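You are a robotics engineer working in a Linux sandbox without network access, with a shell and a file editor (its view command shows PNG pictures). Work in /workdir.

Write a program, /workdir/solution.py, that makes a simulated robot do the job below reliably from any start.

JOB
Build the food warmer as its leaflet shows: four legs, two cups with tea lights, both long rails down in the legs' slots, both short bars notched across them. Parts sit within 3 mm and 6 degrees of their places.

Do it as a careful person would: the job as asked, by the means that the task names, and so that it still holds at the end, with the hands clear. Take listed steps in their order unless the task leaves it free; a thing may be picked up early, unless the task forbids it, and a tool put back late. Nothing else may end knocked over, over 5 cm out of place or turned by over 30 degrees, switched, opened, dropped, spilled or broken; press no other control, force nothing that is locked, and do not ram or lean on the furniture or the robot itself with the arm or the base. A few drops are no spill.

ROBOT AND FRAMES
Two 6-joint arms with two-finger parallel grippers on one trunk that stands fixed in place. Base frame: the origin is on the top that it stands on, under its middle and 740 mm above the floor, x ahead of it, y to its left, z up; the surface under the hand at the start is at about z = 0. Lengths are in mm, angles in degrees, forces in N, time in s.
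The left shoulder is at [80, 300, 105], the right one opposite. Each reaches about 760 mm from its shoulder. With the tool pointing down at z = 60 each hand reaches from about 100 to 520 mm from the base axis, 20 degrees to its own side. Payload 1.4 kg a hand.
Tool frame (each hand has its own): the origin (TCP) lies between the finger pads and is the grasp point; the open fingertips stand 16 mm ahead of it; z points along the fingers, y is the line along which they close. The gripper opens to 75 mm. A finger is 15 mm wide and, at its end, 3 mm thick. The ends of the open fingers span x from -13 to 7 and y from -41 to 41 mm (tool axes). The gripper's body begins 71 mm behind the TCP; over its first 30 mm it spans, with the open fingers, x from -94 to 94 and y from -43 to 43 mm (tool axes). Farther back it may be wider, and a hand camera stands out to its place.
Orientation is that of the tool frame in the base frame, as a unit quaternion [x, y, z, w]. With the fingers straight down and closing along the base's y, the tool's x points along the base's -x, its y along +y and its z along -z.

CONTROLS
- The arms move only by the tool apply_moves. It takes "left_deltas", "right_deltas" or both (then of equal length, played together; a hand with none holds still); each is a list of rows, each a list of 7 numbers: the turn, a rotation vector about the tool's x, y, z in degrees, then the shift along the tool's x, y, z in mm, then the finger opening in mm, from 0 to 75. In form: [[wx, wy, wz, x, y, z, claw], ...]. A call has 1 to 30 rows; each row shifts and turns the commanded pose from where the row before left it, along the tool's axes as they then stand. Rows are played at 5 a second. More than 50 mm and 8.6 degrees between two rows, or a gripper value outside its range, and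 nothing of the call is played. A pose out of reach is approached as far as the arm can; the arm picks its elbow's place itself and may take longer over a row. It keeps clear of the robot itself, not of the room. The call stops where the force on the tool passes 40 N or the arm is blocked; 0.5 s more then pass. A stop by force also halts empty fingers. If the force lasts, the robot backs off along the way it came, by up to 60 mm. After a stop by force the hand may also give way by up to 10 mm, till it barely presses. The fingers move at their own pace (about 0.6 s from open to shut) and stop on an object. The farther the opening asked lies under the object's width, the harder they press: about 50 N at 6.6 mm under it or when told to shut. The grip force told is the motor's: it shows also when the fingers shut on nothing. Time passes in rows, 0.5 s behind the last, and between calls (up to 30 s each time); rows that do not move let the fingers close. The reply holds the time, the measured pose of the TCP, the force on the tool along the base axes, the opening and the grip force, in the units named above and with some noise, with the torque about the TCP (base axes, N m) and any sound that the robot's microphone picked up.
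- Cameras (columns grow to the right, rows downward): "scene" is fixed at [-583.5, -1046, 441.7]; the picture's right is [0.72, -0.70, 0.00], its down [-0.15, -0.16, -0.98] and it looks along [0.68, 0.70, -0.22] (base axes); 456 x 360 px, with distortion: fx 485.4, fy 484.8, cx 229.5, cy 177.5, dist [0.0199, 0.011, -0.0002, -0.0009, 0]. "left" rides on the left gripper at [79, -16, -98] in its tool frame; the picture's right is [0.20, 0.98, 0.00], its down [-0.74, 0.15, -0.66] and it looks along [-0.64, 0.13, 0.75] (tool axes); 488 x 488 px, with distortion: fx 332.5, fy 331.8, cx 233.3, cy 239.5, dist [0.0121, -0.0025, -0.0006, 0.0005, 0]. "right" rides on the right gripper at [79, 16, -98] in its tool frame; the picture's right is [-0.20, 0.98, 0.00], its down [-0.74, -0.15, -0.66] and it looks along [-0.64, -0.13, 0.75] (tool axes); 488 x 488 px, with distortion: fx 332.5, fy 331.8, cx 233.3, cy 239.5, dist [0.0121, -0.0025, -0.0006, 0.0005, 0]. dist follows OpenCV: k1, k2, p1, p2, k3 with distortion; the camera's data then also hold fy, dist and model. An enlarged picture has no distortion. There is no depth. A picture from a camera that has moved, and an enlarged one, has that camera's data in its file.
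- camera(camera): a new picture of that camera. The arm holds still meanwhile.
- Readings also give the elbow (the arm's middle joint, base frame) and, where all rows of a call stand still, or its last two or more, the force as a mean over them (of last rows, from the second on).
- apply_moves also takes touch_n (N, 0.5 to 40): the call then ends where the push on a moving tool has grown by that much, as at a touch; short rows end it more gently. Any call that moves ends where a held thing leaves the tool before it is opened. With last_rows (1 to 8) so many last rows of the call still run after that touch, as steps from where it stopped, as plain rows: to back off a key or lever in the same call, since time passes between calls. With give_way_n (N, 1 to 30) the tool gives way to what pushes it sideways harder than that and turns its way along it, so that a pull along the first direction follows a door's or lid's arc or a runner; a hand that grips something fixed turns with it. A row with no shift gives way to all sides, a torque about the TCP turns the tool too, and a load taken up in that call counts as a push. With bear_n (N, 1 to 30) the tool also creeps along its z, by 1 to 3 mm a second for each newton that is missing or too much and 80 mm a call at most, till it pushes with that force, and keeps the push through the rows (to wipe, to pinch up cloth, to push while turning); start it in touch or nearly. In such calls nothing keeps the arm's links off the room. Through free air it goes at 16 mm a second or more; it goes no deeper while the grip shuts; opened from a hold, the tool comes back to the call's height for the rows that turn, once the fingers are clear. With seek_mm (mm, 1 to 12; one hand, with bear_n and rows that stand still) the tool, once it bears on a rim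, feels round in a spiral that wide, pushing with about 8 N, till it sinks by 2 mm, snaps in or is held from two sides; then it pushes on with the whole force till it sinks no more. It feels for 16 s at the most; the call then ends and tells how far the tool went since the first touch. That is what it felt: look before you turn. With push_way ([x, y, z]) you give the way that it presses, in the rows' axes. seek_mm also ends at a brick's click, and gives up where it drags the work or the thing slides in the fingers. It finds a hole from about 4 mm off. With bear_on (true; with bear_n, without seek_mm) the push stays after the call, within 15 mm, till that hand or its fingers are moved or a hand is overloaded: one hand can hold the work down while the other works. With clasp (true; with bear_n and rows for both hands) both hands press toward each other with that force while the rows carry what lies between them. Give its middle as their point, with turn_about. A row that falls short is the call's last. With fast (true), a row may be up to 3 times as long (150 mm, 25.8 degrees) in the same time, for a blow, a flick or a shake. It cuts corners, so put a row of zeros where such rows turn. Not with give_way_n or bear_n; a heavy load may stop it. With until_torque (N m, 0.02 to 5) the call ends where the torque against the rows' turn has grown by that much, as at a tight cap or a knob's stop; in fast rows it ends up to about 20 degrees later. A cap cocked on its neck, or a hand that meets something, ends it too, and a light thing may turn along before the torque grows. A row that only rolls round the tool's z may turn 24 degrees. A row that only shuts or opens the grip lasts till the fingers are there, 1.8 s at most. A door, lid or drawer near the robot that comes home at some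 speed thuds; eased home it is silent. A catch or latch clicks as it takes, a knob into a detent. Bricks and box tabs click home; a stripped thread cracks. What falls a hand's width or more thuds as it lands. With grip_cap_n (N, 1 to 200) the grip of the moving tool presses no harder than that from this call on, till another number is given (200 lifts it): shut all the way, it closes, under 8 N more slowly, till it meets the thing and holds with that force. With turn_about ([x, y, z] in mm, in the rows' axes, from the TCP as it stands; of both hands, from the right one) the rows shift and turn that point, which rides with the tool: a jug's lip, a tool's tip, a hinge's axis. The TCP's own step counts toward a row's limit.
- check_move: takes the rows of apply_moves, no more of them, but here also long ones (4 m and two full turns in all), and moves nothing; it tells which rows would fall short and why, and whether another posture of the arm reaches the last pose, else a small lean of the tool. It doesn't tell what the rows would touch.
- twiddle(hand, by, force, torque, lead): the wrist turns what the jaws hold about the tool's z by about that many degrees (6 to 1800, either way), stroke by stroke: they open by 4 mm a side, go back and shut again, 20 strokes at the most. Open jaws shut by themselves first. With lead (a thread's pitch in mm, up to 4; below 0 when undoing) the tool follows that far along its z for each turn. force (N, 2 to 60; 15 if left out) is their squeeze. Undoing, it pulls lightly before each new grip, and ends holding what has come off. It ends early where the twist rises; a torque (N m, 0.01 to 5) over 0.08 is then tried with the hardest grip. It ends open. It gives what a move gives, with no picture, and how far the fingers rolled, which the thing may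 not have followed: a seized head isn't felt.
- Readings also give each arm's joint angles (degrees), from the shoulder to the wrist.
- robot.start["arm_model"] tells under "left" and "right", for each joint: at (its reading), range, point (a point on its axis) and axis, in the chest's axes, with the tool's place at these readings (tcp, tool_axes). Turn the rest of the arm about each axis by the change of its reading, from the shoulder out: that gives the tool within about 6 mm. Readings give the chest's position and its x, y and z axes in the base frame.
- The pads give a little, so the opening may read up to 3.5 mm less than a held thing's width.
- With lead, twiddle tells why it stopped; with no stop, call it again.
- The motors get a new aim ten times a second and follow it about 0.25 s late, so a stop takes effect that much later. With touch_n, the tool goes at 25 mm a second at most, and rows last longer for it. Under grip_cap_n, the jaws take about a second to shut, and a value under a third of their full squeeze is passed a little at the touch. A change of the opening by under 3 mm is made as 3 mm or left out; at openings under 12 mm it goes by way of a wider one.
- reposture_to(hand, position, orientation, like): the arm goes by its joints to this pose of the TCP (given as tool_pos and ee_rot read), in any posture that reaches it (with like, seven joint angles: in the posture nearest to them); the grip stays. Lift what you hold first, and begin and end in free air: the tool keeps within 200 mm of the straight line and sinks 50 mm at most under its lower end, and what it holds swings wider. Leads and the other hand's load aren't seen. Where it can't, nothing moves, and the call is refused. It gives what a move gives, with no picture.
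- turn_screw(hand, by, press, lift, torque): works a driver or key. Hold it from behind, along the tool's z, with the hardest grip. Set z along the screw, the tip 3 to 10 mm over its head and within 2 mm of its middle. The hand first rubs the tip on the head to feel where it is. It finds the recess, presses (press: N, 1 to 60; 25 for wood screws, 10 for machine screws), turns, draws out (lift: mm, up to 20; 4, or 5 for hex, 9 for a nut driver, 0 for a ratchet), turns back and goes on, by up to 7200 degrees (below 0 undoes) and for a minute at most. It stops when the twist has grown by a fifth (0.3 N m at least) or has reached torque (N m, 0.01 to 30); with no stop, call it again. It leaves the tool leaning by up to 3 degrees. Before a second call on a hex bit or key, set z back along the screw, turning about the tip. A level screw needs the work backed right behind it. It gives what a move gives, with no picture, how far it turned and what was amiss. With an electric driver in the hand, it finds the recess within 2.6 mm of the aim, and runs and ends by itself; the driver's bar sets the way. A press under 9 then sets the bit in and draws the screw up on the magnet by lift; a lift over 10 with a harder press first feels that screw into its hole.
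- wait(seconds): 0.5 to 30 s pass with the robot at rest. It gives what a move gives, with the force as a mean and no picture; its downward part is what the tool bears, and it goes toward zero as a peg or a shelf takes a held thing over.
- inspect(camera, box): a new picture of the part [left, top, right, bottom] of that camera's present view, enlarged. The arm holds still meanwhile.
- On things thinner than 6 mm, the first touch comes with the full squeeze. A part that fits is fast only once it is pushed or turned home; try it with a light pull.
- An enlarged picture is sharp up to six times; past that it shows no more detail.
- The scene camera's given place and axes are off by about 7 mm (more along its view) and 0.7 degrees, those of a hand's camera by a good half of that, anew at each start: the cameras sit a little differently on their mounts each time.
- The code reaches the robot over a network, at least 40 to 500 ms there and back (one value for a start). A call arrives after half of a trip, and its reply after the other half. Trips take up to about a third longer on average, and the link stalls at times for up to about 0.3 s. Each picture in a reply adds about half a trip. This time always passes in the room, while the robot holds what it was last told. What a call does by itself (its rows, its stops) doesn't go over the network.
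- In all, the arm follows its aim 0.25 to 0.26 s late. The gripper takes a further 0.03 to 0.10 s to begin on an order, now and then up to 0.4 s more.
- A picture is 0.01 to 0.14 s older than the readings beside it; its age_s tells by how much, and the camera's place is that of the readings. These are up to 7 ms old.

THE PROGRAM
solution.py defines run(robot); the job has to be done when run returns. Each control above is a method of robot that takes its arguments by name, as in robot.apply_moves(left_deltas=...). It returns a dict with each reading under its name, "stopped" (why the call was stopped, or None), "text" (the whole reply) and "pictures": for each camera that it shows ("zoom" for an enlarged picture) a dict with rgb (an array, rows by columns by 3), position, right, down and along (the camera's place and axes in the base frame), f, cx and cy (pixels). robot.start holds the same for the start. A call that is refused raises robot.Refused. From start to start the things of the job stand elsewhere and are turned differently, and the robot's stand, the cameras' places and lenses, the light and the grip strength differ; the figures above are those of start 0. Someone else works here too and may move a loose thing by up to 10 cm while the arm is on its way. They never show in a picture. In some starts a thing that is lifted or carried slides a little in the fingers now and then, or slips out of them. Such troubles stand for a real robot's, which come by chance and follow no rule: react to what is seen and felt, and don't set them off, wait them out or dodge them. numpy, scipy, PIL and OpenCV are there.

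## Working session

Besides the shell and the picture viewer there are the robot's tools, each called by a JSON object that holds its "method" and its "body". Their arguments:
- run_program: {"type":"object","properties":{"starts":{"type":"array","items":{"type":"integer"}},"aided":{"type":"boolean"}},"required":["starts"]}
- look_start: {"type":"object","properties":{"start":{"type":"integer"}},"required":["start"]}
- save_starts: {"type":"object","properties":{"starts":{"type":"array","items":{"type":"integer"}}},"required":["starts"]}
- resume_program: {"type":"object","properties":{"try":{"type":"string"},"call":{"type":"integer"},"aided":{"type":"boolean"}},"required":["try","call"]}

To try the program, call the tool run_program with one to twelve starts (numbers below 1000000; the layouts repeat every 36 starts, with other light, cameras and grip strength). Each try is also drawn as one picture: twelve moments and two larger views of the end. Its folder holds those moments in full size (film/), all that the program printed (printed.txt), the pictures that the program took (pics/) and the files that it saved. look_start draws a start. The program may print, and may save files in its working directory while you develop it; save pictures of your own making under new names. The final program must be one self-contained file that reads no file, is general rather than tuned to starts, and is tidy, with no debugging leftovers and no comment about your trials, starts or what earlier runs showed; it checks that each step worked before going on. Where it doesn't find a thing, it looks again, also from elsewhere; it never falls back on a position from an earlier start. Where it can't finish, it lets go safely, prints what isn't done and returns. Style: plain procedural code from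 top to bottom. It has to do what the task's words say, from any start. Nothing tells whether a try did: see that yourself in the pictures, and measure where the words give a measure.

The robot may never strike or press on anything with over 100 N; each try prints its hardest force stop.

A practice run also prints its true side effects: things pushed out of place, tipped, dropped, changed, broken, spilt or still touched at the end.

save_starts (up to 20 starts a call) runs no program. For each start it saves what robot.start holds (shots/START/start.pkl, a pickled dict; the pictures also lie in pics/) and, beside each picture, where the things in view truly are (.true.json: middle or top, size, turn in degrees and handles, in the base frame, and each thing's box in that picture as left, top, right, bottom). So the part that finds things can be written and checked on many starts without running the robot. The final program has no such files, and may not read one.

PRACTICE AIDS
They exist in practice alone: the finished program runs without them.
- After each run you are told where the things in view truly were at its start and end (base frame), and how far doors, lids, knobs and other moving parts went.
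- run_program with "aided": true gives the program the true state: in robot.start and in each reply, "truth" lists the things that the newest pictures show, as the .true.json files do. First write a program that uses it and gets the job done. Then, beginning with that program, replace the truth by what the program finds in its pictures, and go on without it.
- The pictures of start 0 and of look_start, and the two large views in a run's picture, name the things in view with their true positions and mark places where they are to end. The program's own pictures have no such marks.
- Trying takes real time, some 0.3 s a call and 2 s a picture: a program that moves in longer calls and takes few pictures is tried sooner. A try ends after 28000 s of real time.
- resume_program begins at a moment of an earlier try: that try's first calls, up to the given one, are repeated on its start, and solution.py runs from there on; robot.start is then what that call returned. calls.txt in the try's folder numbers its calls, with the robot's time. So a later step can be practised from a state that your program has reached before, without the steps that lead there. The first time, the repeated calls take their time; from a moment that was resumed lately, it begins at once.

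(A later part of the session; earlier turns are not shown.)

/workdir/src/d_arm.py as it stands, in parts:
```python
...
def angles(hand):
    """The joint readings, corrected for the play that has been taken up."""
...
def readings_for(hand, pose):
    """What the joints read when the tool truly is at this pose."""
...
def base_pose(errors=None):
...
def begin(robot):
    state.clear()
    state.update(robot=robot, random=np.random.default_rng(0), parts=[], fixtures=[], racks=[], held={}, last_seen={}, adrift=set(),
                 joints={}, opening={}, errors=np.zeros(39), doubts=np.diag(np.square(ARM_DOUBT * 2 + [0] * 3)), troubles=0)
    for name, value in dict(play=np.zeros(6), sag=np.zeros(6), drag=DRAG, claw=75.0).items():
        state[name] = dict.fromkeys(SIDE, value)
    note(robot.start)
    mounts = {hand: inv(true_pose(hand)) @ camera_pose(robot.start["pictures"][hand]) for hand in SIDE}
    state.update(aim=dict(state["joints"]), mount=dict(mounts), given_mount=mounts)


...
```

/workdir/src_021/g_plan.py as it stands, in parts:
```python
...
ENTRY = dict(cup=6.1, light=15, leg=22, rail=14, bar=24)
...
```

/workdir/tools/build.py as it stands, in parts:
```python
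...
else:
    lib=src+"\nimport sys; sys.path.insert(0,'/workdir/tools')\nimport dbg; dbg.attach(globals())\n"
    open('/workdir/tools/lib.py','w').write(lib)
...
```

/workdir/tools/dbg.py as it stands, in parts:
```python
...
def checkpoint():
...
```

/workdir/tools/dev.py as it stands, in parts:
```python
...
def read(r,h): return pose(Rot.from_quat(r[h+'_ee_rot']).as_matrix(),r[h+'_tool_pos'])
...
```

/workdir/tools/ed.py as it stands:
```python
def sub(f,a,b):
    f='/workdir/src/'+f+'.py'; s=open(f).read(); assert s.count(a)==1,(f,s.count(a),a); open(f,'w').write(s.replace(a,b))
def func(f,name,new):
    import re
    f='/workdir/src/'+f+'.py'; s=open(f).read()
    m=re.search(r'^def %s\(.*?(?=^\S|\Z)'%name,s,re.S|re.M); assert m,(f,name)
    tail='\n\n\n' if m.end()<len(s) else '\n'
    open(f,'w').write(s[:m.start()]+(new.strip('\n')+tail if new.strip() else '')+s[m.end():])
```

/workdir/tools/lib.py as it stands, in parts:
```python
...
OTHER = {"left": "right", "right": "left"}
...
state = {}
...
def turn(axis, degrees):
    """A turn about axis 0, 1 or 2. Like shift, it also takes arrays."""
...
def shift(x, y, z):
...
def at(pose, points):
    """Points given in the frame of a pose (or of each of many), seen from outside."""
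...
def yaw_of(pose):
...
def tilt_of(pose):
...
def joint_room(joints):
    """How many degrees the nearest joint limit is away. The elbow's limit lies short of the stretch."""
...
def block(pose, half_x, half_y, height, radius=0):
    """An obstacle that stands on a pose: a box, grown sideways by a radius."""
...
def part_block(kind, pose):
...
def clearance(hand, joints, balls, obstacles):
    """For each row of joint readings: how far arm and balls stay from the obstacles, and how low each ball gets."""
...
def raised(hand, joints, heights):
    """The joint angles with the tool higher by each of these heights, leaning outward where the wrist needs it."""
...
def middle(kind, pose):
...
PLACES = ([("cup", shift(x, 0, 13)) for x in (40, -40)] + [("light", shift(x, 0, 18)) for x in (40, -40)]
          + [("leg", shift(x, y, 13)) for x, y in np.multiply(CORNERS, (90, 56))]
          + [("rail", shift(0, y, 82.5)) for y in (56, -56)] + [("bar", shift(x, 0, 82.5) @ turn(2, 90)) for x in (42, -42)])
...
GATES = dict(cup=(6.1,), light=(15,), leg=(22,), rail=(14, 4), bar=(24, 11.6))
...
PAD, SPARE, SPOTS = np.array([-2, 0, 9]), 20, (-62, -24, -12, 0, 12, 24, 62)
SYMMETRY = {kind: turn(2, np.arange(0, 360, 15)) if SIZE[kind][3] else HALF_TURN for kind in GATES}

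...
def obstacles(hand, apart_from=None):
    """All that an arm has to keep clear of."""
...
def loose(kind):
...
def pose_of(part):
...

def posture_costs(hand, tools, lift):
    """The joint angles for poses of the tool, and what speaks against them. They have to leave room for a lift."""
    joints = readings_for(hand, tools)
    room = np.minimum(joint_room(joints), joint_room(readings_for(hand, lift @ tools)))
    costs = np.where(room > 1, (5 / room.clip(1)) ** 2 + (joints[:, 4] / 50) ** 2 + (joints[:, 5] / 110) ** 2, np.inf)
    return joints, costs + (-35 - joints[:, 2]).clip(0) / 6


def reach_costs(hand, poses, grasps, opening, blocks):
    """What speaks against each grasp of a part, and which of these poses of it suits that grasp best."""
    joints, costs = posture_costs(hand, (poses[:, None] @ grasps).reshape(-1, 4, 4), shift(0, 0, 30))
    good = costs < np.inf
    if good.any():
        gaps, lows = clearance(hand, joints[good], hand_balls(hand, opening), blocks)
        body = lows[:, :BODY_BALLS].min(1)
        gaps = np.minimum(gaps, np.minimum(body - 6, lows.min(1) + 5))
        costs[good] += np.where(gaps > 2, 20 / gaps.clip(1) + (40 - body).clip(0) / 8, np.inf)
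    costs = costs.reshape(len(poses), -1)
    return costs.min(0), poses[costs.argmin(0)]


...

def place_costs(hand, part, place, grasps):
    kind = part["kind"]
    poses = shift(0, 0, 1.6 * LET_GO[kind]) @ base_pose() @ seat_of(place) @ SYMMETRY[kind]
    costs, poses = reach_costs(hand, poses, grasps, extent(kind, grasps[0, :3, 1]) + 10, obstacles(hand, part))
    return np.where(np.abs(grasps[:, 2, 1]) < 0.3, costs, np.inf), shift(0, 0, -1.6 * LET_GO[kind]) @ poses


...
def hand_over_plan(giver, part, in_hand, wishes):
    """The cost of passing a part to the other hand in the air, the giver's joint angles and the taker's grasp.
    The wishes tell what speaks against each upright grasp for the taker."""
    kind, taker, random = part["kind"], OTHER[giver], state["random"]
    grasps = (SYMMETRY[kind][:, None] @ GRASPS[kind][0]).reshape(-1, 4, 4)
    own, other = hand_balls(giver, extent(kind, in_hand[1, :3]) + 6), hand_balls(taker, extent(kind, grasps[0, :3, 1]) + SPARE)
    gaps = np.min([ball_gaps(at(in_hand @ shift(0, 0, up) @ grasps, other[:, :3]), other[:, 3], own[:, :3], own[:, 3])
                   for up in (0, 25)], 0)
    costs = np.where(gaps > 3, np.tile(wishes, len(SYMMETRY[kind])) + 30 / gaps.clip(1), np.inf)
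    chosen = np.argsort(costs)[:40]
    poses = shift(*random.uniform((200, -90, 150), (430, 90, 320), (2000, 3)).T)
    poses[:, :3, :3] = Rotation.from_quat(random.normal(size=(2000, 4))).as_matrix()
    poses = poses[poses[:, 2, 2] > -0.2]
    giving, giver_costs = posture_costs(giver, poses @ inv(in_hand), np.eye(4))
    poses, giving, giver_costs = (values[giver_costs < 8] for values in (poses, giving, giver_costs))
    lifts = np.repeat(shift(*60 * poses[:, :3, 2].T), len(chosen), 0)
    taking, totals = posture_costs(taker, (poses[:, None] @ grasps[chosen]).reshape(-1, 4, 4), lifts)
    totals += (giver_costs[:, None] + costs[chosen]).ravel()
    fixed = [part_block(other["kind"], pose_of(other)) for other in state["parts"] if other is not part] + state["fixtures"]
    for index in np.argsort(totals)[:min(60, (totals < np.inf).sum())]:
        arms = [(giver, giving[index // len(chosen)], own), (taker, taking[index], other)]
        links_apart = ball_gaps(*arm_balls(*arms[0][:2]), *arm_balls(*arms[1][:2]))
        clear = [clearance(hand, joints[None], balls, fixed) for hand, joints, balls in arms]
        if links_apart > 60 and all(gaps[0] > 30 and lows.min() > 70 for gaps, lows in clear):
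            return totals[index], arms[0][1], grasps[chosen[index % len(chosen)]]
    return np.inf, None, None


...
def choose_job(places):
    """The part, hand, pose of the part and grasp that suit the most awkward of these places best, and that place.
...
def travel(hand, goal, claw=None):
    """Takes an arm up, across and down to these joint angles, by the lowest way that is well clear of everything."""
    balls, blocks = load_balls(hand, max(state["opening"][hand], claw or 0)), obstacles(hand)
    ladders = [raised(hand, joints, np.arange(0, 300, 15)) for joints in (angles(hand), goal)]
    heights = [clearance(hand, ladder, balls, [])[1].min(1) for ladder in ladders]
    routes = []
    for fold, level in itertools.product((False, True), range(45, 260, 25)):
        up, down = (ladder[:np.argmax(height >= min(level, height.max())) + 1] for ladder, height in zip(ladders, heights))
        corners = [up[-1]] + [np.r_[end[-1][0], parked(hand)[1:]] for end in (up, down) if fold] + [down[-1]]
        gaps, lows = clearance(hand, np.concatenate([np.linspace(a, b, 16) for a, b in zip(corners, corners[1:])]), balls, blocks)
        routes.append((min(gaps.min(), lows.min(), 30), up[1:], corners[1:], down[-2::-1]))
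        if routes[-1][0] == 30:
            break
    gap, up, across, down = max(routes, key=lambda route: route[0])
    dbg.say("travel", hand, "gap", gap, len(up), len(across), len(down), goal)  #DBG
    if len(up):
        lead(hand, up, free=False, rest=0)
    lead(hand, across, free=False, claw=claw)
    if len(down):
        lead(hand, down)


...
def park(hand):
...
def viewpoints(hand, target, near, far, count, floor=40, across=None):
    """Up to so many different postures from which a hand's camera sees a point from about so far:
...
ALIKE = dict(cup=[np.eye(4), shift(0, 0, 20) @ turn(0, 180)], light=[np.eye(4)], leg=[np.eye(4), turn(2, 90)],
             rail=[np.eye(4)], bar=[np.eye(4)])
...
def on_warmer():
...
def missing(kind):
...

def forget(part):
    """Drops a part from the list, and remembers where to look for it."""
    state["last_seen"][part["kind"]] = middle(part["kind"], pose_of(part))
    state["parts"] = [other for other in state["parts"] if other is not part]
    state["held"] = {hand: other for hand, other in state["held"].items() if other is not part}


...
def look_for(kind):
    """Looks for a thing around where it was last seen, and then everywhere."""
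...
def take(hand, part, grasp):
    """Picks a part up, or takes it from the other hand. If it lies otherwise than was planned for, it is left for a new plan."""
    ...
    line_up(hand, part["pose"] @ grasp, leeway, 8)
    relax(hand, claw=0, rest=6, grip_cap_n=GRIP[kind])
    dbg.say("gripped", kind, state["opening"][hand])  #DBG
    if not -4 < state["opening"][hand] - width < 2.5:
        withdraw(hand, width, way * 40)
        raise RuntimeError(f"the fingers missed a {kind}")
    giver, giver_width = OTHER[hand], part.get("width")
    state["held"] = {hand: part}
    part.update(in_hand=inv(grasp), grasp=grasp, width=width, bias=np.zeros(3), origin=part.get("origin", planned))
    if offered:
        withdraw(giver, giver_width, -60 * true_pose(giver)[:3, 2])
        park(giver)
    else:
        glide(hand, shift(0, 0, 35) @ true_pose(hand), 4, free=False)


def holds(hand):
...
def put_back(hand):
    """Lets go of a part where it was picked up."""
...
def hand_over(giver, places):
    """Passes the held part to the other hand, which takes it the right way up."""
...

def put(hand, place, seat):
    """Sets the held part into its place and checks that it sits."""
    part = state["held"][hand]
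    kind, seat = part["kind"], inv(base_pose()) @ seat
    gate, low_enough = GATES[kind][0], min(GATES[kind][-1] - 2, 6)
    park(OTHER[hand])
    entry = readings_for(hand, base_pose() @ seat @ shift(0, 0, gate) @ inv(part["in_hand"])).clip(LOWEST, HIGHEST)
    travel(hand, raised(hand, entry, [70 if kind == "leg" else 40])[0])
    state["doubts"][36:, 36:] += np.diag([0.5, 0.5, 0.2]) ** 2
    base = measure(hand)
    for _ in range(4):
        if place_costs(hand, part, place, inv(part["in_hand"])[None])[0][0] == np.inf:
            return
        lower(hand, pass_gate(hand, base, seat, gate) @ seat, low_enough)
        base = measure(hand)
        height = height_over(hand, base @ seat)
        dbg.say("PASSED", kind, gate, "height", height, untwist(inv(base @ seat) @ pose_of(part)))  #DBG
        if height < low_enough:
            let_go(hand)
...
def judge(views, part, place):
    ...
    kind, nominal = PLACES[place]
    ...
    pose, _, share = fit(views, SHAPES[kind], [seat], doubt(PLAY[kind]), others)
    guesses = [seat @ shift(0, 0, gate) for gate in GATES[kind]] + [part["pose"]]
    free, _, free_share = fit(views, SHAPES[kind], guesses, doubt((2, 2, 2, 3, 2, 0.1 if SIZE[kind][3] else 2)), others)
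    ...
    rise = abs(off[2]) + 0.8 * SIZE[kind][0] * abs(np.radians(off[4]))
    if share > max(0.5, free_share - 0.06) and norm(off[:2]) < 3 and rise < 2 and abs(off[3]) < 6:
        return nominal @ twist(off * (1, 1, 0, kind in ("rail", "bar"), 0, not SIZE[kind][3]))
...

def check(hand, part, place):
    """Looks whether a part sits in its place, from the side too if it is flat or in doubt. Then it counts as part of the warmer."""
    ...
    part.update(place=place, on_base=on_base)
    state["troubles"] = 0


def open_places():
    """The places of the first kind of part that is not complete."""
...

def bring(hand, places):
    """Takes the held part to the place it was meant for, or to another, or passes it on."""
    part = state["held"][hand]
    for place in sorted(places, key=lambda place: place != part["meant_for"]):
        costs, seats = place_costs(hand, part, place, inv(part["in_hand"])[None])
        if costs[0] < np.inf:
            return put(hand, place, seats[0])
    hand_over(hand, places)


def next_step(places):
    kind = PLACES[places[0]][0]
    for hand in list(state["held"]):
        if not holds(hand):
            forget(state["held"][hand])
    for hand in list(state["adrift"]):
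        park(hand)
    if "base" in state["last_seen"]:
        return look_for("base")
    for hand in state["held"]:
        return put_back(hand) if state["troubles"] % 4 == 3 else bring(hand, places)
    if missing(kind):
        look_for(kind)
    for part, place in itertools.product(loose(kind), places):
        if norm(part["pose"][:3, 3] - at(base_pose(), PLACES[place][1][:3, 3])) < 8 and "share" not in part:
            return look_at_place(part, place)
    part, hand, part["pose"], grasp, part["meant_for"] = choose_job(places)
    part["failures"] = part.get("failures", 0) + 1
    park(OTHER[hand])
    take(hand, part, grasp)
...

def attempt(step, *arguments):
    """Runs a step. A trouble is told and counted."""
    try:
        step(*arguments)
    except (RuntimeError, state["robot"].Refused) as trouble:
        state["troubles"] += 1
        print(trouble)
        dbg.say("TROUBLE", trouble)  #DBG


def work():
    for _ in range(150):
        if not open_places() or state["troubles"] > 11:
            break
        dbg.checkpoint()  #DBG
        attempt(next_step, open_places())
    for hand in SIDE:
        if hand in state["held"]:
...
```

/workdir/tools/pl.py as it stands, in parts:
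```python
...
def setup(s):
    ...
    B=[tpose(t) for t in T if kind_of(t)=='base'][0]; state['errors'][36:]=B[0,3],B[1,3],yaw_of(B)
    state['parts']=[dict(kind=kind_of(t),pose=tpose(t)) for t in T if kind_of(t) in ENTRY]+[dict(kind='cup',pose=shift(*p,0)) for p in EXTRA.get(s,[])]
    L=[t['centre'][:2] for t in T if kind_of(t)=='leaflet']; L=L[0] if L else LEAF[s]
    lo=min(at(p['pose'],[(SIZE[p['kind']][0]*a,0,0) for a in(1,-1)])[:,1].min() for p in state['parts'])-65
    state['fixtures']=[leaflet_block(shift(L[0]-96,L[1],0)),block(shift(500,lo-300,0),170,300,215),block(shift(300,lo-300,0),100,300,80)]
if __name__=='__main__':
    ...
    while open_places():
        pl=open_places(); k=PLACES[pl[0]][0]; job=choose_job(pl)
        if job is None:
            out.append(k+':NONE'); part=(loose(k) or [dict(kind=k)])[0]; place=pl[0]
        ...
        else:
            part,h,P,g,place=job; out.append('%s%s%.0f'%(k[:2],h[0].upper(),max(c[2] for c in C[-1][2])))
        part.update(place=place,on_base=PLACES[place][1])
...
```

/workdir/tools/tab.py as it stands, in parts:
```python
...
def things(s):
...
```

```bash
cd /workdir && python - <<'E'
import sys; sys.path.insert(0,'/workdir/tools')
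from ed import *
sub('d_arm',', troubles=0)',')')
sub('g_plan','def posture_costs(hand, tools, lift):','def posture_costs(hand, tools, lift, slack=0):')
sub('g_plan','joint_room(readings_for(hand, lift @ tools)))','joint_room(readings_for(hand, lift @ tools))) + slack')
sub('g_plan','def reach_costs(hand, poses, grasps, opening, blocks):','def reach_costs(hand, poses, grasps, opening, blocks, slack=0):')
sub('g_plan','.reshape(-1, 4, 4), shift(0, 0, 30))','.reshape(-1, 4, 4), shift(0, 0, 30), slack)')
sub('g_plan','lows.min(1) + 5))','lows.min(1) + 5)) + 1.5 * slack')
sub('g_plan','def place_costs(hand, part, place, grasps):','def place_costs(hand, part, place, grasps, slack=0):')
sub('g_plan','+ 10, obstacles(hand, part))','+ 10, obstacles(hand, part), slack)')
sub('g_plan','''part_block(other["kind"], pose_of(other)) for other in state["parts"] if other is not part]''','''part_block(thing["kind"], pose_of(thing)) for thing in state["parts"] if thing is not part]''')
sub('h_move','''    ladders = [raised(hand, joints, np.arange(0, 300, 15)) for joints in (angles(hand), goal)]
    heights = [clearance(hand, ladder, balls, [])[1].min(1) for ladder in ladders]
''','''    ladders, heights = [raised(hand, joints, np.arange(0, 300, 15)) for joints in (angles(hand), goal)], []
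    for ladder in ladders:
        gaps, lows = clearance(hand, ladder, balls, blocks)
        heights.append(lows.min(1)[np.minimum.accumulate(gaps) > min(gaps[0], 10) - 15])
''')
sub('j_work','''        if place_costs(hand, part, place, inv(part["in_hand"])[None])[0][0] == np.inf:
            return
''','''        if seat_for(hand, place) is None:
            return
''')
sub('j_work','''def put(hand, place, seat):''','''def seat_for(hand, place):
    """The pose on the base in which a hand can bring its part to a place, or None."""
    part = state["held"][hand]
    costs, seats = place_costs(hand, part, place, inv(part["in_hand"])[None], slack=3)
    return inv(base_pose()) @ seats[0] if costs[0] < np.inf else None


def put(hand, place):''')
sub('j_work','''kind, seat = part["kind"], inv(base_pose()) @ seat''','''kind, seat = part["kind"], seat_for(hand, place)''')
sub('j_work','''    guesses = [seat @ shift(0, 0, gate) for gate in GATES[kind]] + [part["pose"]]''','''    guesses = [seat @ shift(0, 0, gate) for gate in GATES[kind]] + [seat @ other for other in ALIKE[kind][1:]] + [part["pose"]]''')
sub('j_work','''    if share > max(0.5, free_share - 0.06) and''','''    turned = tilt_of(free) > 45 or kind == "leg" and abs(free[:3, 0] @ seat[:3, 0]) < 0.7
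    if share > max(0.5, free_share - (0.02 if turned else 0.06)) and''')
sub('j_work','''    state["troubles"] = 0
''','')
sub('j_work','''bias=np.zeros(3), origin''','''bias=np.zeros(3), tries=0, origin''')
func('j_work','bring','''
def bring(hand, places):
    """Takes the held part to the place it was meant for or to another, passes it on, or puts it back for a new grip."""
    part = state["held"][hand]
    part["tries"] += 1
    if part["tries"] > 3:
        return put_back(hand)
    for place in sorted(places, key=lambda place: place != part["meant_for"]):
        if seat_for(hand, place) is not None:
            return put(hand, place)
    hand_over(hand, places)


def after_slip(hand, places):
    """Looks whether a part that left the fingers has dropped into its place. Otherwise it has to be found anew."""
    part = state["held"][hand]
    part["pose"] = pose_of(part)
    del state["held"][hand], part["origin"]
    park(hand)
    target = middle(part["kind"], part["pose"])
    for place in places:
        if norm((target - at(base_pose(), PLACES[place][1][:3, 3]))[:2]) < 25:
            for joints in viewpoints(hand, target, 170, 350, 1, floor=60):
                travel(hand, joints, 75)
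                return check(hand, part, place)
    forget(part)
''')
func('j_work','look_at_place','')
func('j_work','next_step','''
def next_step(places):
    kind = PLACES[places[0]][0]
    for hand in state["held"]:
        if not holds(hand):
            return after_slip(hand, places)
    for hand in list(state["adrift"]):
        park(hand)
    if "base" in state["last_seen"]:
        return look_for("base")
    for hand in state["held"]:
        return bring(hand, places)
    if missing(kind):
        look_for(kind)
    part, hand, part["pose"], grasp, part["meant_for"] = choose_job(places)
    part["failures"] = part.get("failures", 0) + 1
    park(OTHER[hand])
    take(hand, part, grasp)
''')
func('j_work','attempt','''
def attempt(step, *arguments):
    """Runs a step, and tells of any trouble."""
    try:
        step(*arguments)
    except (RuntimeError, state["robot"].Refused) as trouble:
        print(trouble)
        dbg.say("TROUBLE", trouble)  #DBG
''')
sub('j_work','''    for _ in range(150):
        if not open_places() or state["troubles"] > 11:
            break
        dbg.checkpoint()  #DBG
        attempt(next_step, open_places())
''','''    steps = 0
    while open_places() and steps < 24:
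        dbg.checkpoint()  #DBG
        done = len(on_warmer())
        attempt(next_step, open_places())
        steps = 0 if len(on_warmer()) > done else steps + 1
''')
sub('i_look','''def forget(part):
    """Drops a part from the list, and remembers where to look for it."""
    state["last_seen"][part["kind"]] = middle(part["kind"], pose_of(part))
    state["parts"] = [other for other in state["parts"] if other is not part]
    state["held"] = {hand: other for hand, other in state["held"].items() if other is not part}
''','''def forget(part):
    """Drops a loose part from the list, and remembers where to look for it."""
    state["last_seen"][part["kind"]] = middle(part["kind"], part["pose"])
    state["parts"] = [other for other in state["parts"] if other is not part]
''')
s=open('/workdir/tools/pl.py').read()
s=s.replace('in ENTRY','in GATES').replace("job=choose_job(pl)\n","job=None\n        try: job=choose_job(pl)\n        except RuntimeError: pass\n").replace("max(c[2] for c in C[-1][2])))","max(c[2] for c in C[-1][2]) if C[-1][0]=='jobs' else -min(c[1] for c in C[-1][1])))")
s=s.replace("    state['fixtures']=[","    state['racks']=[block(shift(*p['pose'][:2,3],0)@turn(2,yaw_of(p['pose'])),24,24,28) for p in loose('leg')]\n    state['fixtures']=[")
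open('/workdir/tools/pl.py','w').write(s)
E
python tools/build.py && (python tools/pl.py $(seq 0 17) > /tmp/p1.txt & python tools/pl.py $(seq 18 35) > /tmp/p2.txt; wait; cat /tmp/p1.txt /tmp/p2.txt | sed 's/far[0-9]* //')
```

```text
0 vp[6, 6] cuR4 cuL4 liL6 liR6 leL3 leL2 leL2 leL2 raL3 raR4 baR3 baL3 1s
1 vp[6, 6] cuL4 cuR4 liL6 liL5 leL3 leL2 leL2 leL2 raL2 raR5 baL4 baR3 1s
2 vp[6, 6] cuL4 cuL4 liL5 liL6 leL2 leL2 leL2 leL2 raL4 raL5 baL2 baR2 1s
3 vp[6, 6] cuL4 cuL4 liR5 liL6 leL2 leL2 leL2 leL2 raR3 raR2 baL3 baR3 1s
4 vp[0, 6] cuL4 cuL5 liL5 liL6 leL2 leL2 leL2 leL2 raR7 raL5 baL2 baL4 1s
5 vp[6, 6] cuL4 cuL4 liL6 liL6 leL2 leL2 leL2 leL2 raL2 raR2 baL2 baL3 1s
6 vp[6, 6] cuL4 cuL4 liL5 liL6 leL2 leL2 leL2 leL2 raR3 raR-12 baR2 baL2 4s
7 vp[6, 6] cuL4 cuR4 liR5 liL6 leL3 leL2 leL2 leL2 raR4 raR4 baL2 baL3 1s
8 vp[6, 6] cuL4 cuL4 liL6 liL6 leR3 leL2 leL2 leL2 raL3 raR5 baL2 baR2 1s
9 vp[6, 6] cuL4 cuL4 liL5 liL6 leL3 leL2 leL2 leL2 raR3 raL3 baL3 baL3 1s
10 vp[6, 6] cuL5 cuL5 liL6 liL5 leL3 leL2 leL2 leL2 raL3 raL3 baR3 baR3 1s
11 vp[6, 6] cuL4 cuL4 liL6 liL6 leL2 leL2 leL2 leL2 raL2 raL2 baL4 baL3 1s
12 vp[6, 6] cuL4 cuR4 liL5 liL6 leL2 leL2 leL2 leL2 raR3 raR4 baL3 baL3 1s
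13 vp[6, 6] cuR4 cup:NONE liL6 liL6 leL3 leL2 leL2 leL2 raR3 raR3 baR4 baR3 1s
14 vp[6, 6] cuL4 cup:NONE liR5 liL5 leL2 leL2 leL2 leL2 raR4 rail:NONE baL3 baR3 1s
15 vp[6, 6] cuL4 cuL4 liL6 liL6 leL2 leL2 leL2 leL2 raR3 raR2 baL2 baL4 1s
16 vp[6, 6] cuL4 cuL4 liL5 liL6 leL2 leL2 leL2 leL2 raR2 raR3 baR4 baR3 1s
17 vp[6, 6] cuL4 cup:NONE liL6 liL6 leL3 leL2 leL2 leL2 raR8 raR2 baL7 baR4 1s
18 vp[6, 6] cuL4 cuL4 liL6 liL5 leL3 leL2 leL2 leL2 raL4 raR3 baL3 baR4 1s
19 vp[6, 6] cuL4 cuL4 liL6 liL6 leL3 leL2 leL2 leL2 raR4 raR3 baL3 baR3 1s
20 vp[6, 6] cuL4 cup:NONE liL6 liL6 leL2 leL2 leL2 leL2 raL3 raL4 baL6 baL4 1s
21 vp[6, 6] cuL4 cup:NONE liL5 liL6 leL2 leL3 leL3 leL4 raL3 raR3 baL2 baR3 1s
22 vp[6, 6] cuL4 cuL4 liL5 liL6 leL2 leL2 leL2 leL2 raL3 raL4 baL3 baL3 1s
23 vp[6, 6] cuR4 cuL4 liL6 liL6 leL3 leL2 leL2 leL2 raL2 raR4 baR3 baR3 1s
24 vp[6, 6] cuL4 cuL4 liL6 liL6 leL2 leL2 leL2 leL2 raL2 raL4 baL9 baL3 1s
25 vp[6, 6] cuL4 cuL4 liL6 liR6 leL3 leL2 leL2 leL2 raL2 raR4 baR4 baR3 1s
26 vp[6, 6] cuL4 cuL4 liL6 liL6 leL4 leL3 leL2 leL2 raL3 raL9 baL14 baL4 1s
27 vp[6, 6] cuL4 cuL4 liL6 liL6 leL3 leL2 leL2 leL2 raL2 raL7 baL3 baR4 1s
28 vp[6, 6] cuL4 cup:NONE liR5 light:NONE leL3 leL2 leL2 leL2 raR4 raR4 baL3 baL12 1s
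29 vp[6, 6] cuR4 cuL4 liL6 liL6 leL3 leL2 leL2 leL2 raL3 raR3 baR4 baR3 1s
30 vp[6, 6] cuL4 cuL4 liL5 liL6 leL2 leL2 leL2 leL2 raL2 raL2 baL4 baL4 1s
31 vp[6, 6] cuL4 cuL4 liL6 liL5 leL2 leL2 leL2 leL2 raL2 raL7 baR3 baR3 1s
32 vp[6, 6] cuL4 cuL5 liL5 liL5 leL2 leL2 leL2 leL2 raL3 raL3 baL4 baL3 1s
33 vp[6, 6] cuL4 cuL5 liL6 liL6 leL2 leL2 leL2 leL2 raL4 raR4 baL3 baR3 1s
34 vp[6, 6] cuL4 cuL4 liL6 liL6 leL2 leL2 leL2 leL2 raL3 raR2 baL2 baL6 1s
35 vp[6, 6] cuL4 cup:NONE liL5 liL6 leL3 leL2 leL2 leL2 raR5 raR5 baR3 baL3 1s
```

```bash
cd /workdir && cat > /tmp/t.py <<'E'
import sys; sys.path.insert(0,'/workdir/tools')
from pl import *
for s in (13,14,17,20,21,28,35):
    setup(s); print(s,{k:missing(k) for k in GATES if missing(k)})
for t in things(14):
    if any(k in t['name'] for k in('rail','bar','base')): print({k:v for k,v in t.items() if k!='box'})
E
python /tmp/t.py; ls shots/14/pics
```

```text
13 {'cup': 1}
14 {'cup': 1}
17 {'cup': 1}
20 {'cup': 1}
21 {'cup': 1}
28 {'cup': 1, 'light': 1}
35 {'cup': 1}
{'name': 'cast iron warmer base', 'centre': [308.0, 11.0, 18.0], 'size': [224.0, 160.0, 35.0], 'yaw': -90.0, 'tilt': 0, 'foot_top_z': [0.0, 35.0]}
{'name': 'long steel rail', 'centre': [365.0, -266.0, 20.0], 'size': [224.0, 6.0, 24.0], 'yaw': -94.0, 'tilt': 0, 'foot_top_z': [8.0, 32.0]}
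{'name': 'short copper bar', 'centre': [162.0, -195.0, 12.0], 'size': [160.0, 6.0, 24.0], 'yaw': 106.0, 'tilt': 0, 'foot_top_z': [0.0, 24.0]}
{'name': 'long steel rail', 'centre': [449.0, -245.0, 7.0], 'size': [224.0, 6.0, 24.0], 'yaw': -104.0, 'tilt': 112, 'foot_top_z': [0.0, 14.0]}
{'name': 'short copper bar', 'centre': [325.0, -263.0, 20.0], 'size': [160.0, 6.0, 24.0], 'yaw': -94.0, 'tilt': 0, 'foot_top_z': [8.0, 32.0]}
{'name': 'bar rack', 'centre': [345.0, -265.0, 9.0], 'size': [80.0, 160.0, 18.0], 'yaw': -94.0, 'tilt': 0, 'foot_top_z': [0.0, 18.0]}
000_left.json
000_left.png
000_left.true.json
000_right.json
000_right.png
000_right.true.json
000_scene.json
000_scene.png
000_scene.true.json
```

{"method": "run_program", "body": {"starts": [14,0,3,7,10,6], "aided": true}}

```text
start 14: the program ran to its end; ended at 1006 s after 510 calls; force stops 0; side effects: none; picture: runs/022_start14/film.png
truly, at the start (base frame, mm): cast iron warmer base middle [308.0, 11.0, 18.0], turned -90.0 degrees; slotted brass leg middle [373.0, 245.0, 52.0], turned -97.0 degrees; slotted brass leg middle [436.0, 237.0, 52.0], turned -7.0 degrees; slotted brass leg middle [365.0, 181.0, 52.0], turned -7.0 degrees; slotted brass leg middle [429.0, 174.0, 52.0], turned -97.0 degrees; long steel rail middle [365.0, -266.0, 20.0], turned -94.0 degrees; short copper bar middle [162.0, -195.0, 12.0], turned 106.0 degrees; red candle cup middle [168.0, 193.0, 10.0], turned -108.0 degrees; tea light middle [248.0, 223.0, 12.0], turned 179.0 degrees; long steel rail middle [449.0, -245.0, 7.0], turned -104.0 degrees; short copper bar middle [325.0, -263.0, 20.0], turned -94.0 degrees; tea light middle [150.0, 67.0, 12.0], turned 46.0 degrees; bar rack middle [345.0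, -265.0, 9.0], turned -94.0 degrees; leg rack middle [401.0, 209.0, 14.0], turned -97.0 degrees; warmer leaflet middle [583.0, -315.0, 133.0], turned -90.0 degrees; white nozzle middle [311.0, -486.0, 28.0], turned -90.0 degrees
truly, at the end (base frame, mm): cast iron warmer base middle [308.0, 11.0, 18.0], turned -90.0 degrees; slotted brass leg middle [363.0, 102.0, 57.0], turned -90.0 degrees; slotted brass leg middle [252.0, -79.0, 57.0], turned -89.0 degrees; slotted brass leg middle [364.0, -78.0, 57.0], turned -89.0 degrees; long steel rail middle [364.0, 12.0, 94.0], turned 90.0 degrees; short copper bar middle [162.0, -195.0, 12.0], turned 106.0 degrees; red candle cup middle [308.0, -29.0, 23.0], turned -138.0 degrees; tea light middle [307.0, -30.0, 30.0], turned 148.0 degrees; long steel rail middle [449.0, -245.0, 7.0], turned -104.0 degrees; short copper bar middle [325.0, -263.0, 20.0], turned -94.0 degrees; red candle cup middle [307.0, 50.0, 23.0], turned 158.0 degrees; tea light middle [307.0, 49.0, 30.0], turned 43.0 degrees; white nozzle middle [311.0, -486.0, 28.0], turned -90.0 degrees; square post middle [435.0, -545.0, 104.0], turned -90.0 degrees; nozzle cradle middle [321.0, -485.0, 14.0], turned -90.0 degrees; bar rack middle [345.0, -265.0, 9.0], turned -94.0 degrees
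a light is no longer where it was
a leg does not sit in its place
no rail is within reach
no rail is within reach
no rail is within reach
no rail is within reach
no rail is within reach
no rail is within reach
no rail is within reach
no rail is within reach
no rail is within reach
no rail is within reach
no rail is within reach
no rail is within reach
no rail is within reach
no rail is within reach
no rail is within reach
no rail is within reach
no rail is within reach
no rail is within reach
no rail is within reach
no rail is within reach
no rail is within reach
no rail is within reach
no rail is within reach
no rail is within reach
Not in place: rail, bar, bar

start 0: the program ran to its end; ended at 1019 s after 615 calls; force stops 0; side effects: none; picture: runs/022_start0/film.png
truly, at the start (base frame, mm): cast iron warmer base middle [347.0, 20.0, 18.0], turned -80.0 degrees; slotted brass leg middle [424.0, 292.0, 52.0], turned -104.0 degrees; slotted brass leg middle [486.0, 277.0, 52.0], turned -14.0 degrees; slotted brass leg middle [409.0, 230.0, 52.0], turned -14.0 degrees; slotted brass leg middle [471.0, 215.0, 52.0], turned -104.0 degrees; long steel rail middle [233.0, -299.0, 12.0], turned -96.0 degrees; short copper bar middle [139.0, -109.0, 12.0], turned -102.0 degrees; red candle cup middle [305.0, 284.0, 10.0], turned 53.0 degrees; tea light middle [156.0, 156.0, 12.0], turned 61.0 degrees; long steel rail middle [520.0, 27.0, 12.0], turned -79.0 degrees; short copper bar middle [350.0, -273.0, 20.0], turned -91.0 degrees; red candle cup middle [207.0, -82.0, 10.0], turned 89.0 degrees; tea light middle [317.0, 365.0, 12.0], turned 96.0 degrees; bar rack middle [370.0, -273.0, 9.0], turned -91.0 degrees; leg rack middle [447.0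, 254.0, 14.0], turned -104.0 degrees; warmer leaflet middle [583.0, -315.0, 133.0], turned -90.0 degrees
truly, at the end (base frame, mm): cast iron warmer base middle [347.0, 20.0, 18.0], turned -80.0 degrees; slotted brass leg middle [386.0, 118.0, 57.0], turned -80.0 degrees; slotted brass leg middle [307.0, -79.0, 57.0], turned -80.0 degrees; slotted brass leg middle [418.0, -59.0, 57.0], turned -80.0 degrees; slotted brass leg middle [276.0, 98.0, 57.0], turned -80.0 degrees; long steel rail middle [292.0, 9.0, 94.0], turned -80.0 degrees; short copper bar middle [339.0, 61.0, 94.0], turned 10.0 degrees; red candle cup middle [353.0, -19.0, 23.0], turned 4.0 degrees; tea light middle [339.0, 61.0, 30.0], turned 55.0 degrees; long steel rail middle [402.0, 30.0, 94.0], turned -80.0 degrees; short copper bar middle [354.0, -22.0, 94.0], turned -170.0 degrees; red candle cup middle [340.0, 60.0, 23.0], turned 99.0 degrees; tea light middle [354.0, -19.0, 30.0], turned 31.0 degrees; white nozzle middle [311.0, -486.0, 28.0], turned -90.0 degrees; square post middle [435.0, -545.0, 104.0], turned -90.0 degrees; nozzle cradle middle [321.0, -485.0, 14.0], turned -90.0 degrees
something is in the way of the left hand
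The food warmer is built.

start 3: the program ran to its end; ended at 1069 s after 588 calls; force stops 0; side effects: none; picture: runs/022_start3/film.png
truly, at the start (base frame, mm): cast iron warmer base middle [316.0, 23.0, 18.0], turned -89.0 degrees; slotted brass leg middle [423.0, 266.0, 52.0], turned -107.0 degrees; slotted brass leg middle [484.0, 247.0, 52.0], turned -17.0 degrees; slotted brass leg middle [404.0, 205.0, 52.0], turned -17.0 degrees; slotted brass leg middle [466.0, 186.0, 52.0], turned -107.0 degrees; long steel rail middle [373.0, -227.0, 20.0], turned -110.0 degrees; short copper bar middle [113.0, -136.0, 12.0], turned -90.0 degrees; red candle cup middle [308.0, 222.0, 10.0], turned -44.0 degrees; tea light middle [331.0, 312.0, 12.0], turned -158.0 degrees; long steel rail middle [410.0, -240.0, 20.0], turned -110.0 degrees; short copper bar middle [242.0, -353.0, 12.0], turned 30.0 degrees; red candle cup middle [475.0, 2.0, 10.0], turned 111.0 degrees; tea light middle [115.0, 31.0, 12.0], turned -59.0 degrees; leg rack middle [444.0, 226.0, 14.0], turned -107.0 degrees; bar rack middle [354.0, -220.0, 9.0], turned -110.0 degrees; warmer leaflet middle [583.0, -315.0, 133.0], turned -90.0 degrees
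truly, at the end (base frame, mm): cast iron warmer base middle [316.0, 23.0, 18.0], turned -89.0 degrees; slotted brass leg middle [259.0, 112.0, 57.0], turned -89.0 degrees; slotted brass leg middle [374.0, -67.0, 57.0], turned -89.0 degrees; slotted brass leg middle [371.0, 114.0, 57.0], turned -89.0 degrees; slotted brass leg middle [262.0, -68.0, 57.0], turned -89.0 degrees; long steel rail middle [372.0, 24.0, 94.0], turned -89.0 degrees; short copper bar middle [317.0, -19.0, 94.0], turned 2.0 degrees; red candle cup middle [317.0, -17.0, 23.0], turned -74.0 degrees; tea light middle [318.0, -17.0, 30.0], turned 128.0 degrees; long steel rail middle [260.0, 21.0, 94.0], turned -89.0 degrees; short copper bar middle [315.0, 64.0, 94.0], turned 1.0 degrees; red candle cup middle [316.0, 63.0, 23.0], turned 96.0 degrees; tea light middle [316.0, 63.0, 30.0], turned -30.0 degrees; white nozzle middle [311.0, -486.0, 28.0], turned -90.0 degrees; square post middle [435.0, -545.0, 104.0], turned -90.0 degrees; nozzle cradle middle [321.0, -485.0, 14.0], turned -90.0 degrees
The food warmer is built.

start 7: the program ran to its end; ended at 1323 s after 689 calls; force stops 0; side effects: none; picture: runs/022_start7/film.png
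truly, at the start (base frame, mm): cast iron warmer base middle [342.0, 30.0, 18.0], turned -90.0 degrees; slotted brass leg middle [385.0, 272.0, 52.0], turned -67.0 degrees; slotted brass leg middle [444.0, 298.0, 52.0], turned 23.0 degrees; slotted brass leg middle [410.0, 214.0, 52.0], turned 23.0 degrees; slotted brass leg middle [469.0, 239.0, 52.0], turned -67.0 degrees; long steel rail middle [337.0, -244.0, 20.0], turned -70.0 degrees; short copper bar middle [262.0, -271.0, 20.0], turned -70.0 degrees; red candle cup middle [279.0, 222.0, 10.0], turned -139.0 degrees; tea light middle [303.0, 296.0, 12.0], turned 97.0 degrees; long steel rail middle [436.0, -254.0, 12.0], turned -92.0 degrees; short copper bar middle [211.0, 31.0, 12.0], turned -71.0 degrees; red candle cup middle [493.0, -36.0, 10.0], turned 154.0 degrees; tea light middle [134.0, -66.0, 12.0], turned 157.0 degrees; leg rack middle [427.0, 256.0, 14.0], turned -67.0 degrees; bar rack middle [318.0, -250.0, 9.0], turned -70.0 degrees; warmer leaflet middle [583.0, -315.0, 133.0], turned -90.0 degrees
truly, at the end (base frame, mm): cast iron warmer base middle [342.0, 30.0, 18.0], turned -90.0 degrees; slotted brass leg middle [398.0, 120.0, 57.0], turned -90.0 degrees; slotted brass leg middle [398.0, -60.0, 57.0], turned -90.0 degrees; slotted brass leg middle [286.0, 120.0, 57.0], turned 90.0 degrees; slotted brass leg middle [286.0, -60.0, 57.0], turned -90.0 degrees; long steel rail middle [285.0, 29.0, 94.0], turned -90.0 degrees; short copper bar middle [342.0, 71.0, 94.0], turned 0.0 degrees; red candle cup middle [342.0, -10.0, 23.0], turned -170.0 degrees; tea light middle [343.0, -11.0, 30.0], turned 67.0 degrees; long steel rail middle [398.0, 30.0, 94.0], turned 90.0 degrees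; short copper bar middle [342.0, -12.0, 94.0], turned 0.0 degrees; red candle cup middle [343.0, 69.0, 23.0], turned -176.0 degrees; tea light middle [343.0, 69.0, 30.0], turned -144.0 degrees; white nozzle middle [311.0, -486.0, 28.0], turned -90.0 degrees; square post middle [435.0, -545.0, 104.0], turned -90.0 degrees; nozzle cradle middle [321.0, -485.0, 14.0], turned -90.0 degrees
a light does not sit in its place
the left arm did not get through: stopped in row 10 (left hand): the held thing left the tool; the commanded pose is now the measured one
The food warmer is built.

start 10: the program ran to its end; ended at 1111 s after 644 calls; force stops 0; side effects: none; picture: runs/022_start10/film.png
truly, at the start (base frame, mm): cast iron warmer base middle [367.0, 36.0, 18.0], turned 169.0 degrees; slotted brass leg middle [321.0, 249.0, 52.0], turned -85.0 degrees; slotted brass leg middle [385.0, 254.0, 52.0], turned 5.0 degrees; slotted brass leg middle [327.0, 185.0, 52.0], turned 5.0 degrees; slotted brass leg middle [391.0, 191.0, 52.0], turned -85.0 degrees; long steel rail middle [350.0, -216.0, 20.0], turned -66.0 degrees; short copper bar middle [161.0, -81.0, 12.0], turned -74.0 degrees; red candle cup middle [254.0, 238.0, 10.0], turned -174.0 degrees; tea light middle [178.0, 139.0, 12.0], turned -46.0 degrees; long steel rail middle [386.0, -200.0, 20.0], turned -66.0 degrees; short copper bar middle [174.0, -257.0, 12.0], turned -95.0 degrees; red candle cup middle [404.0, 329.0, 10.0], turned 160.0 degrees; tea light middle [265.0, 340.0, 12.0], turned -73.0 degrees; leg rack middle [356.0, 220.0, 14.0], turned -85.0 degrees; bar rack middle [332.0, -225.0, 9.0], turned -66.0 degrees; warmer leaflet middle [579.0, -291.0, 133.0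], turned -91.0 degrees
truly, at the end (base frame, mm): cast iron warmer base middle [367.0, 36.0, 18.0], turned 169.0 degrees; slotted brass leg middle [289.0, 108.0, 57.0], turned 170.0 degrees; slotted brass leg middle [446.0, -36.0, 57.0], turned -10.0 degrees; slotted brass leg middle [466.0, 74.0, 57.0], turned -10.0 degrees; slotted brass leg middle [269.0, -2.0, 57.0], turned 170.0 degrees; long steel rail middle [357.0, -19.0, 94.0], turned -11.0 degrees; short copper bar middle [409.0, 28.0, 94.0], turned -101.0 degrees; red candle cup middle [408.0, 28.0, 23.0], turned 146.0 degrees; tea light middle [408.0, 27.0, 30.0], turned -41.0 degrees; long steel rail middle [378.0, 91.0, 94.0], turned -11.0 degrees; short copper bar middle [326.0, 44.0, 94.0], turned -101.0 degrees; red candle cup middle [328.0, 44.0, 23.0], turned 74.0 degrees; tea light middle [329.0, 44.0, 30.0], turned -128.0 degrees; white nozzle middle [311.0, -486.0, 28.0], turned -90.0 degrees; square post middle [435.0, -545.0, 104.0], turned -90.0 degrees; nozzle cradle middle [321.0, -485.0, 14.0], turned -90.0 degrees
the right arm did not get through: it fell short
the right arm did not get through: it fell short
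the right arm did not get through: it fell short
the right arm did not get through: it fell short
the right arm did not get through: it fell short
the right arm did not get through: it fell short
the right arm did not get through: it fell short
the right arm did not get through: it fell short
the left arm did not get through: it fell short
The food warmer is built.

start 6: the program ran to its end; ended at 800 s after 478 calls; force stops 0; side effects: none; picture: runs/022_start6/film.png
truly, at the start (base frame, mm): cast iron warmer base middle [334.0, 37.0, 18.0], turned -89.0 degrees; slotted brass leg middle [355.0, 289.0, 52.0], turned -62.0 degrees; slotted brass leg middle [413.0, 319.0, 52.0], turned 28.0 degrees; slotted brass leg middle [386.0, 232.0, 52.0], turned 28.0 degrees; slotted brass leg middle [442.0, 263.0, 52.0], turned -62.0 degrees; long steel rail middle [382.0, -205.0, 20.0], turned -103.0 degrees; short copper bar middle [304.0, -187.0, 20.0], turned -103.0 degrees; red candle cup middle [193.0, 316.0, 10.0], turned -114.0 degrees; tea light middle [200.0, -12.0, 12.0], turned 153.0 degrees; long steel rail middle [452.0, -230.0, 3.0], turned 79.0 degrees; short copper bar middle [185.0, -161.0, 12.0], turned 96.0 degrees; tea light middle [524.0, 92.0, 12.0], turned -172.0 degrees; leg rack middle [399.0, 276.0, 14.0], turned -62.0 degrees; bar rack middle [362.0, -200.0, 9.0], turned -103.0 degrees; warmer leaflet middle [584.0, -315.0, 133.0], turned -90.0 degrees; white nozzle middle [311.0, -486.0, 28.0], turned -90.0 degrees
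truly, at the end (base frame, mm): cast iron warmer base middle [334.0, 37.0, 18.0], turned -89.0 degrees; slotted brass leg middle [277.0, 126.0, 57.0], turned -89.0 degrees; slotted brass leg middle [392.0, -52.0, 57.0], turned -89.0 degrees; slotted brass leg middle [389.0, 128.0, 57.0], turned -89.0 degrees; long steel rail middle [390.0, 39.0, 94.0], turned -90.0 degrees; short copper bar middle [304.0, -187.0, 20.0], turned -103.0 degrees; red candle cup middle [334.0, 78.0, 23.0], turned 156.0 degrees; tea light middle [333.0, 78.0, 30.0], turned 168.0 degrees; long steel rail middle [452.0, -230.0, 3.0], turned 79.0 degrees; short copper bar middle [185.0, -161.0, 12.0], turned 96.0 degrees; white nozzle middle [311.0, -486.0, 28.0], turned -90.0 degrees; square post middle [435.0, -545.0, 104.0], turned -90.0 degrees; nozzle cradle middle [321.0, -485.0, 14.0], turned -90.0 degrees; round plunger rod middle [435.0, -595.0, 72.0], turned -90.0 degrees; nozzle clip middle [237.0, -620.0, 14.0], turned -90.0 degrees; plunger handle middle [342.0, -605.0, 16.0], turned -90.0 degrees
something is in the way of the left hand
something is in the way of the right hand
no rail is within reach
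no rail is within reach
no rail is within reach
no rail is within reach
no rail is within reach
no rail is within reach
no rail is within reach
no rail is within reach
no rail is within reach
no rail is within reach
no rail is within reach
no rail is within reach
no rail is within reach
no rail is within reach
no rail is within reach
no rail is within reach
no rail is within reach
no rail is within reach
no rail is within reach
no rail is within reach
no rail is within reach
no rail is within reach
no rail is within reach
Not in place: rail, bar, bar
```

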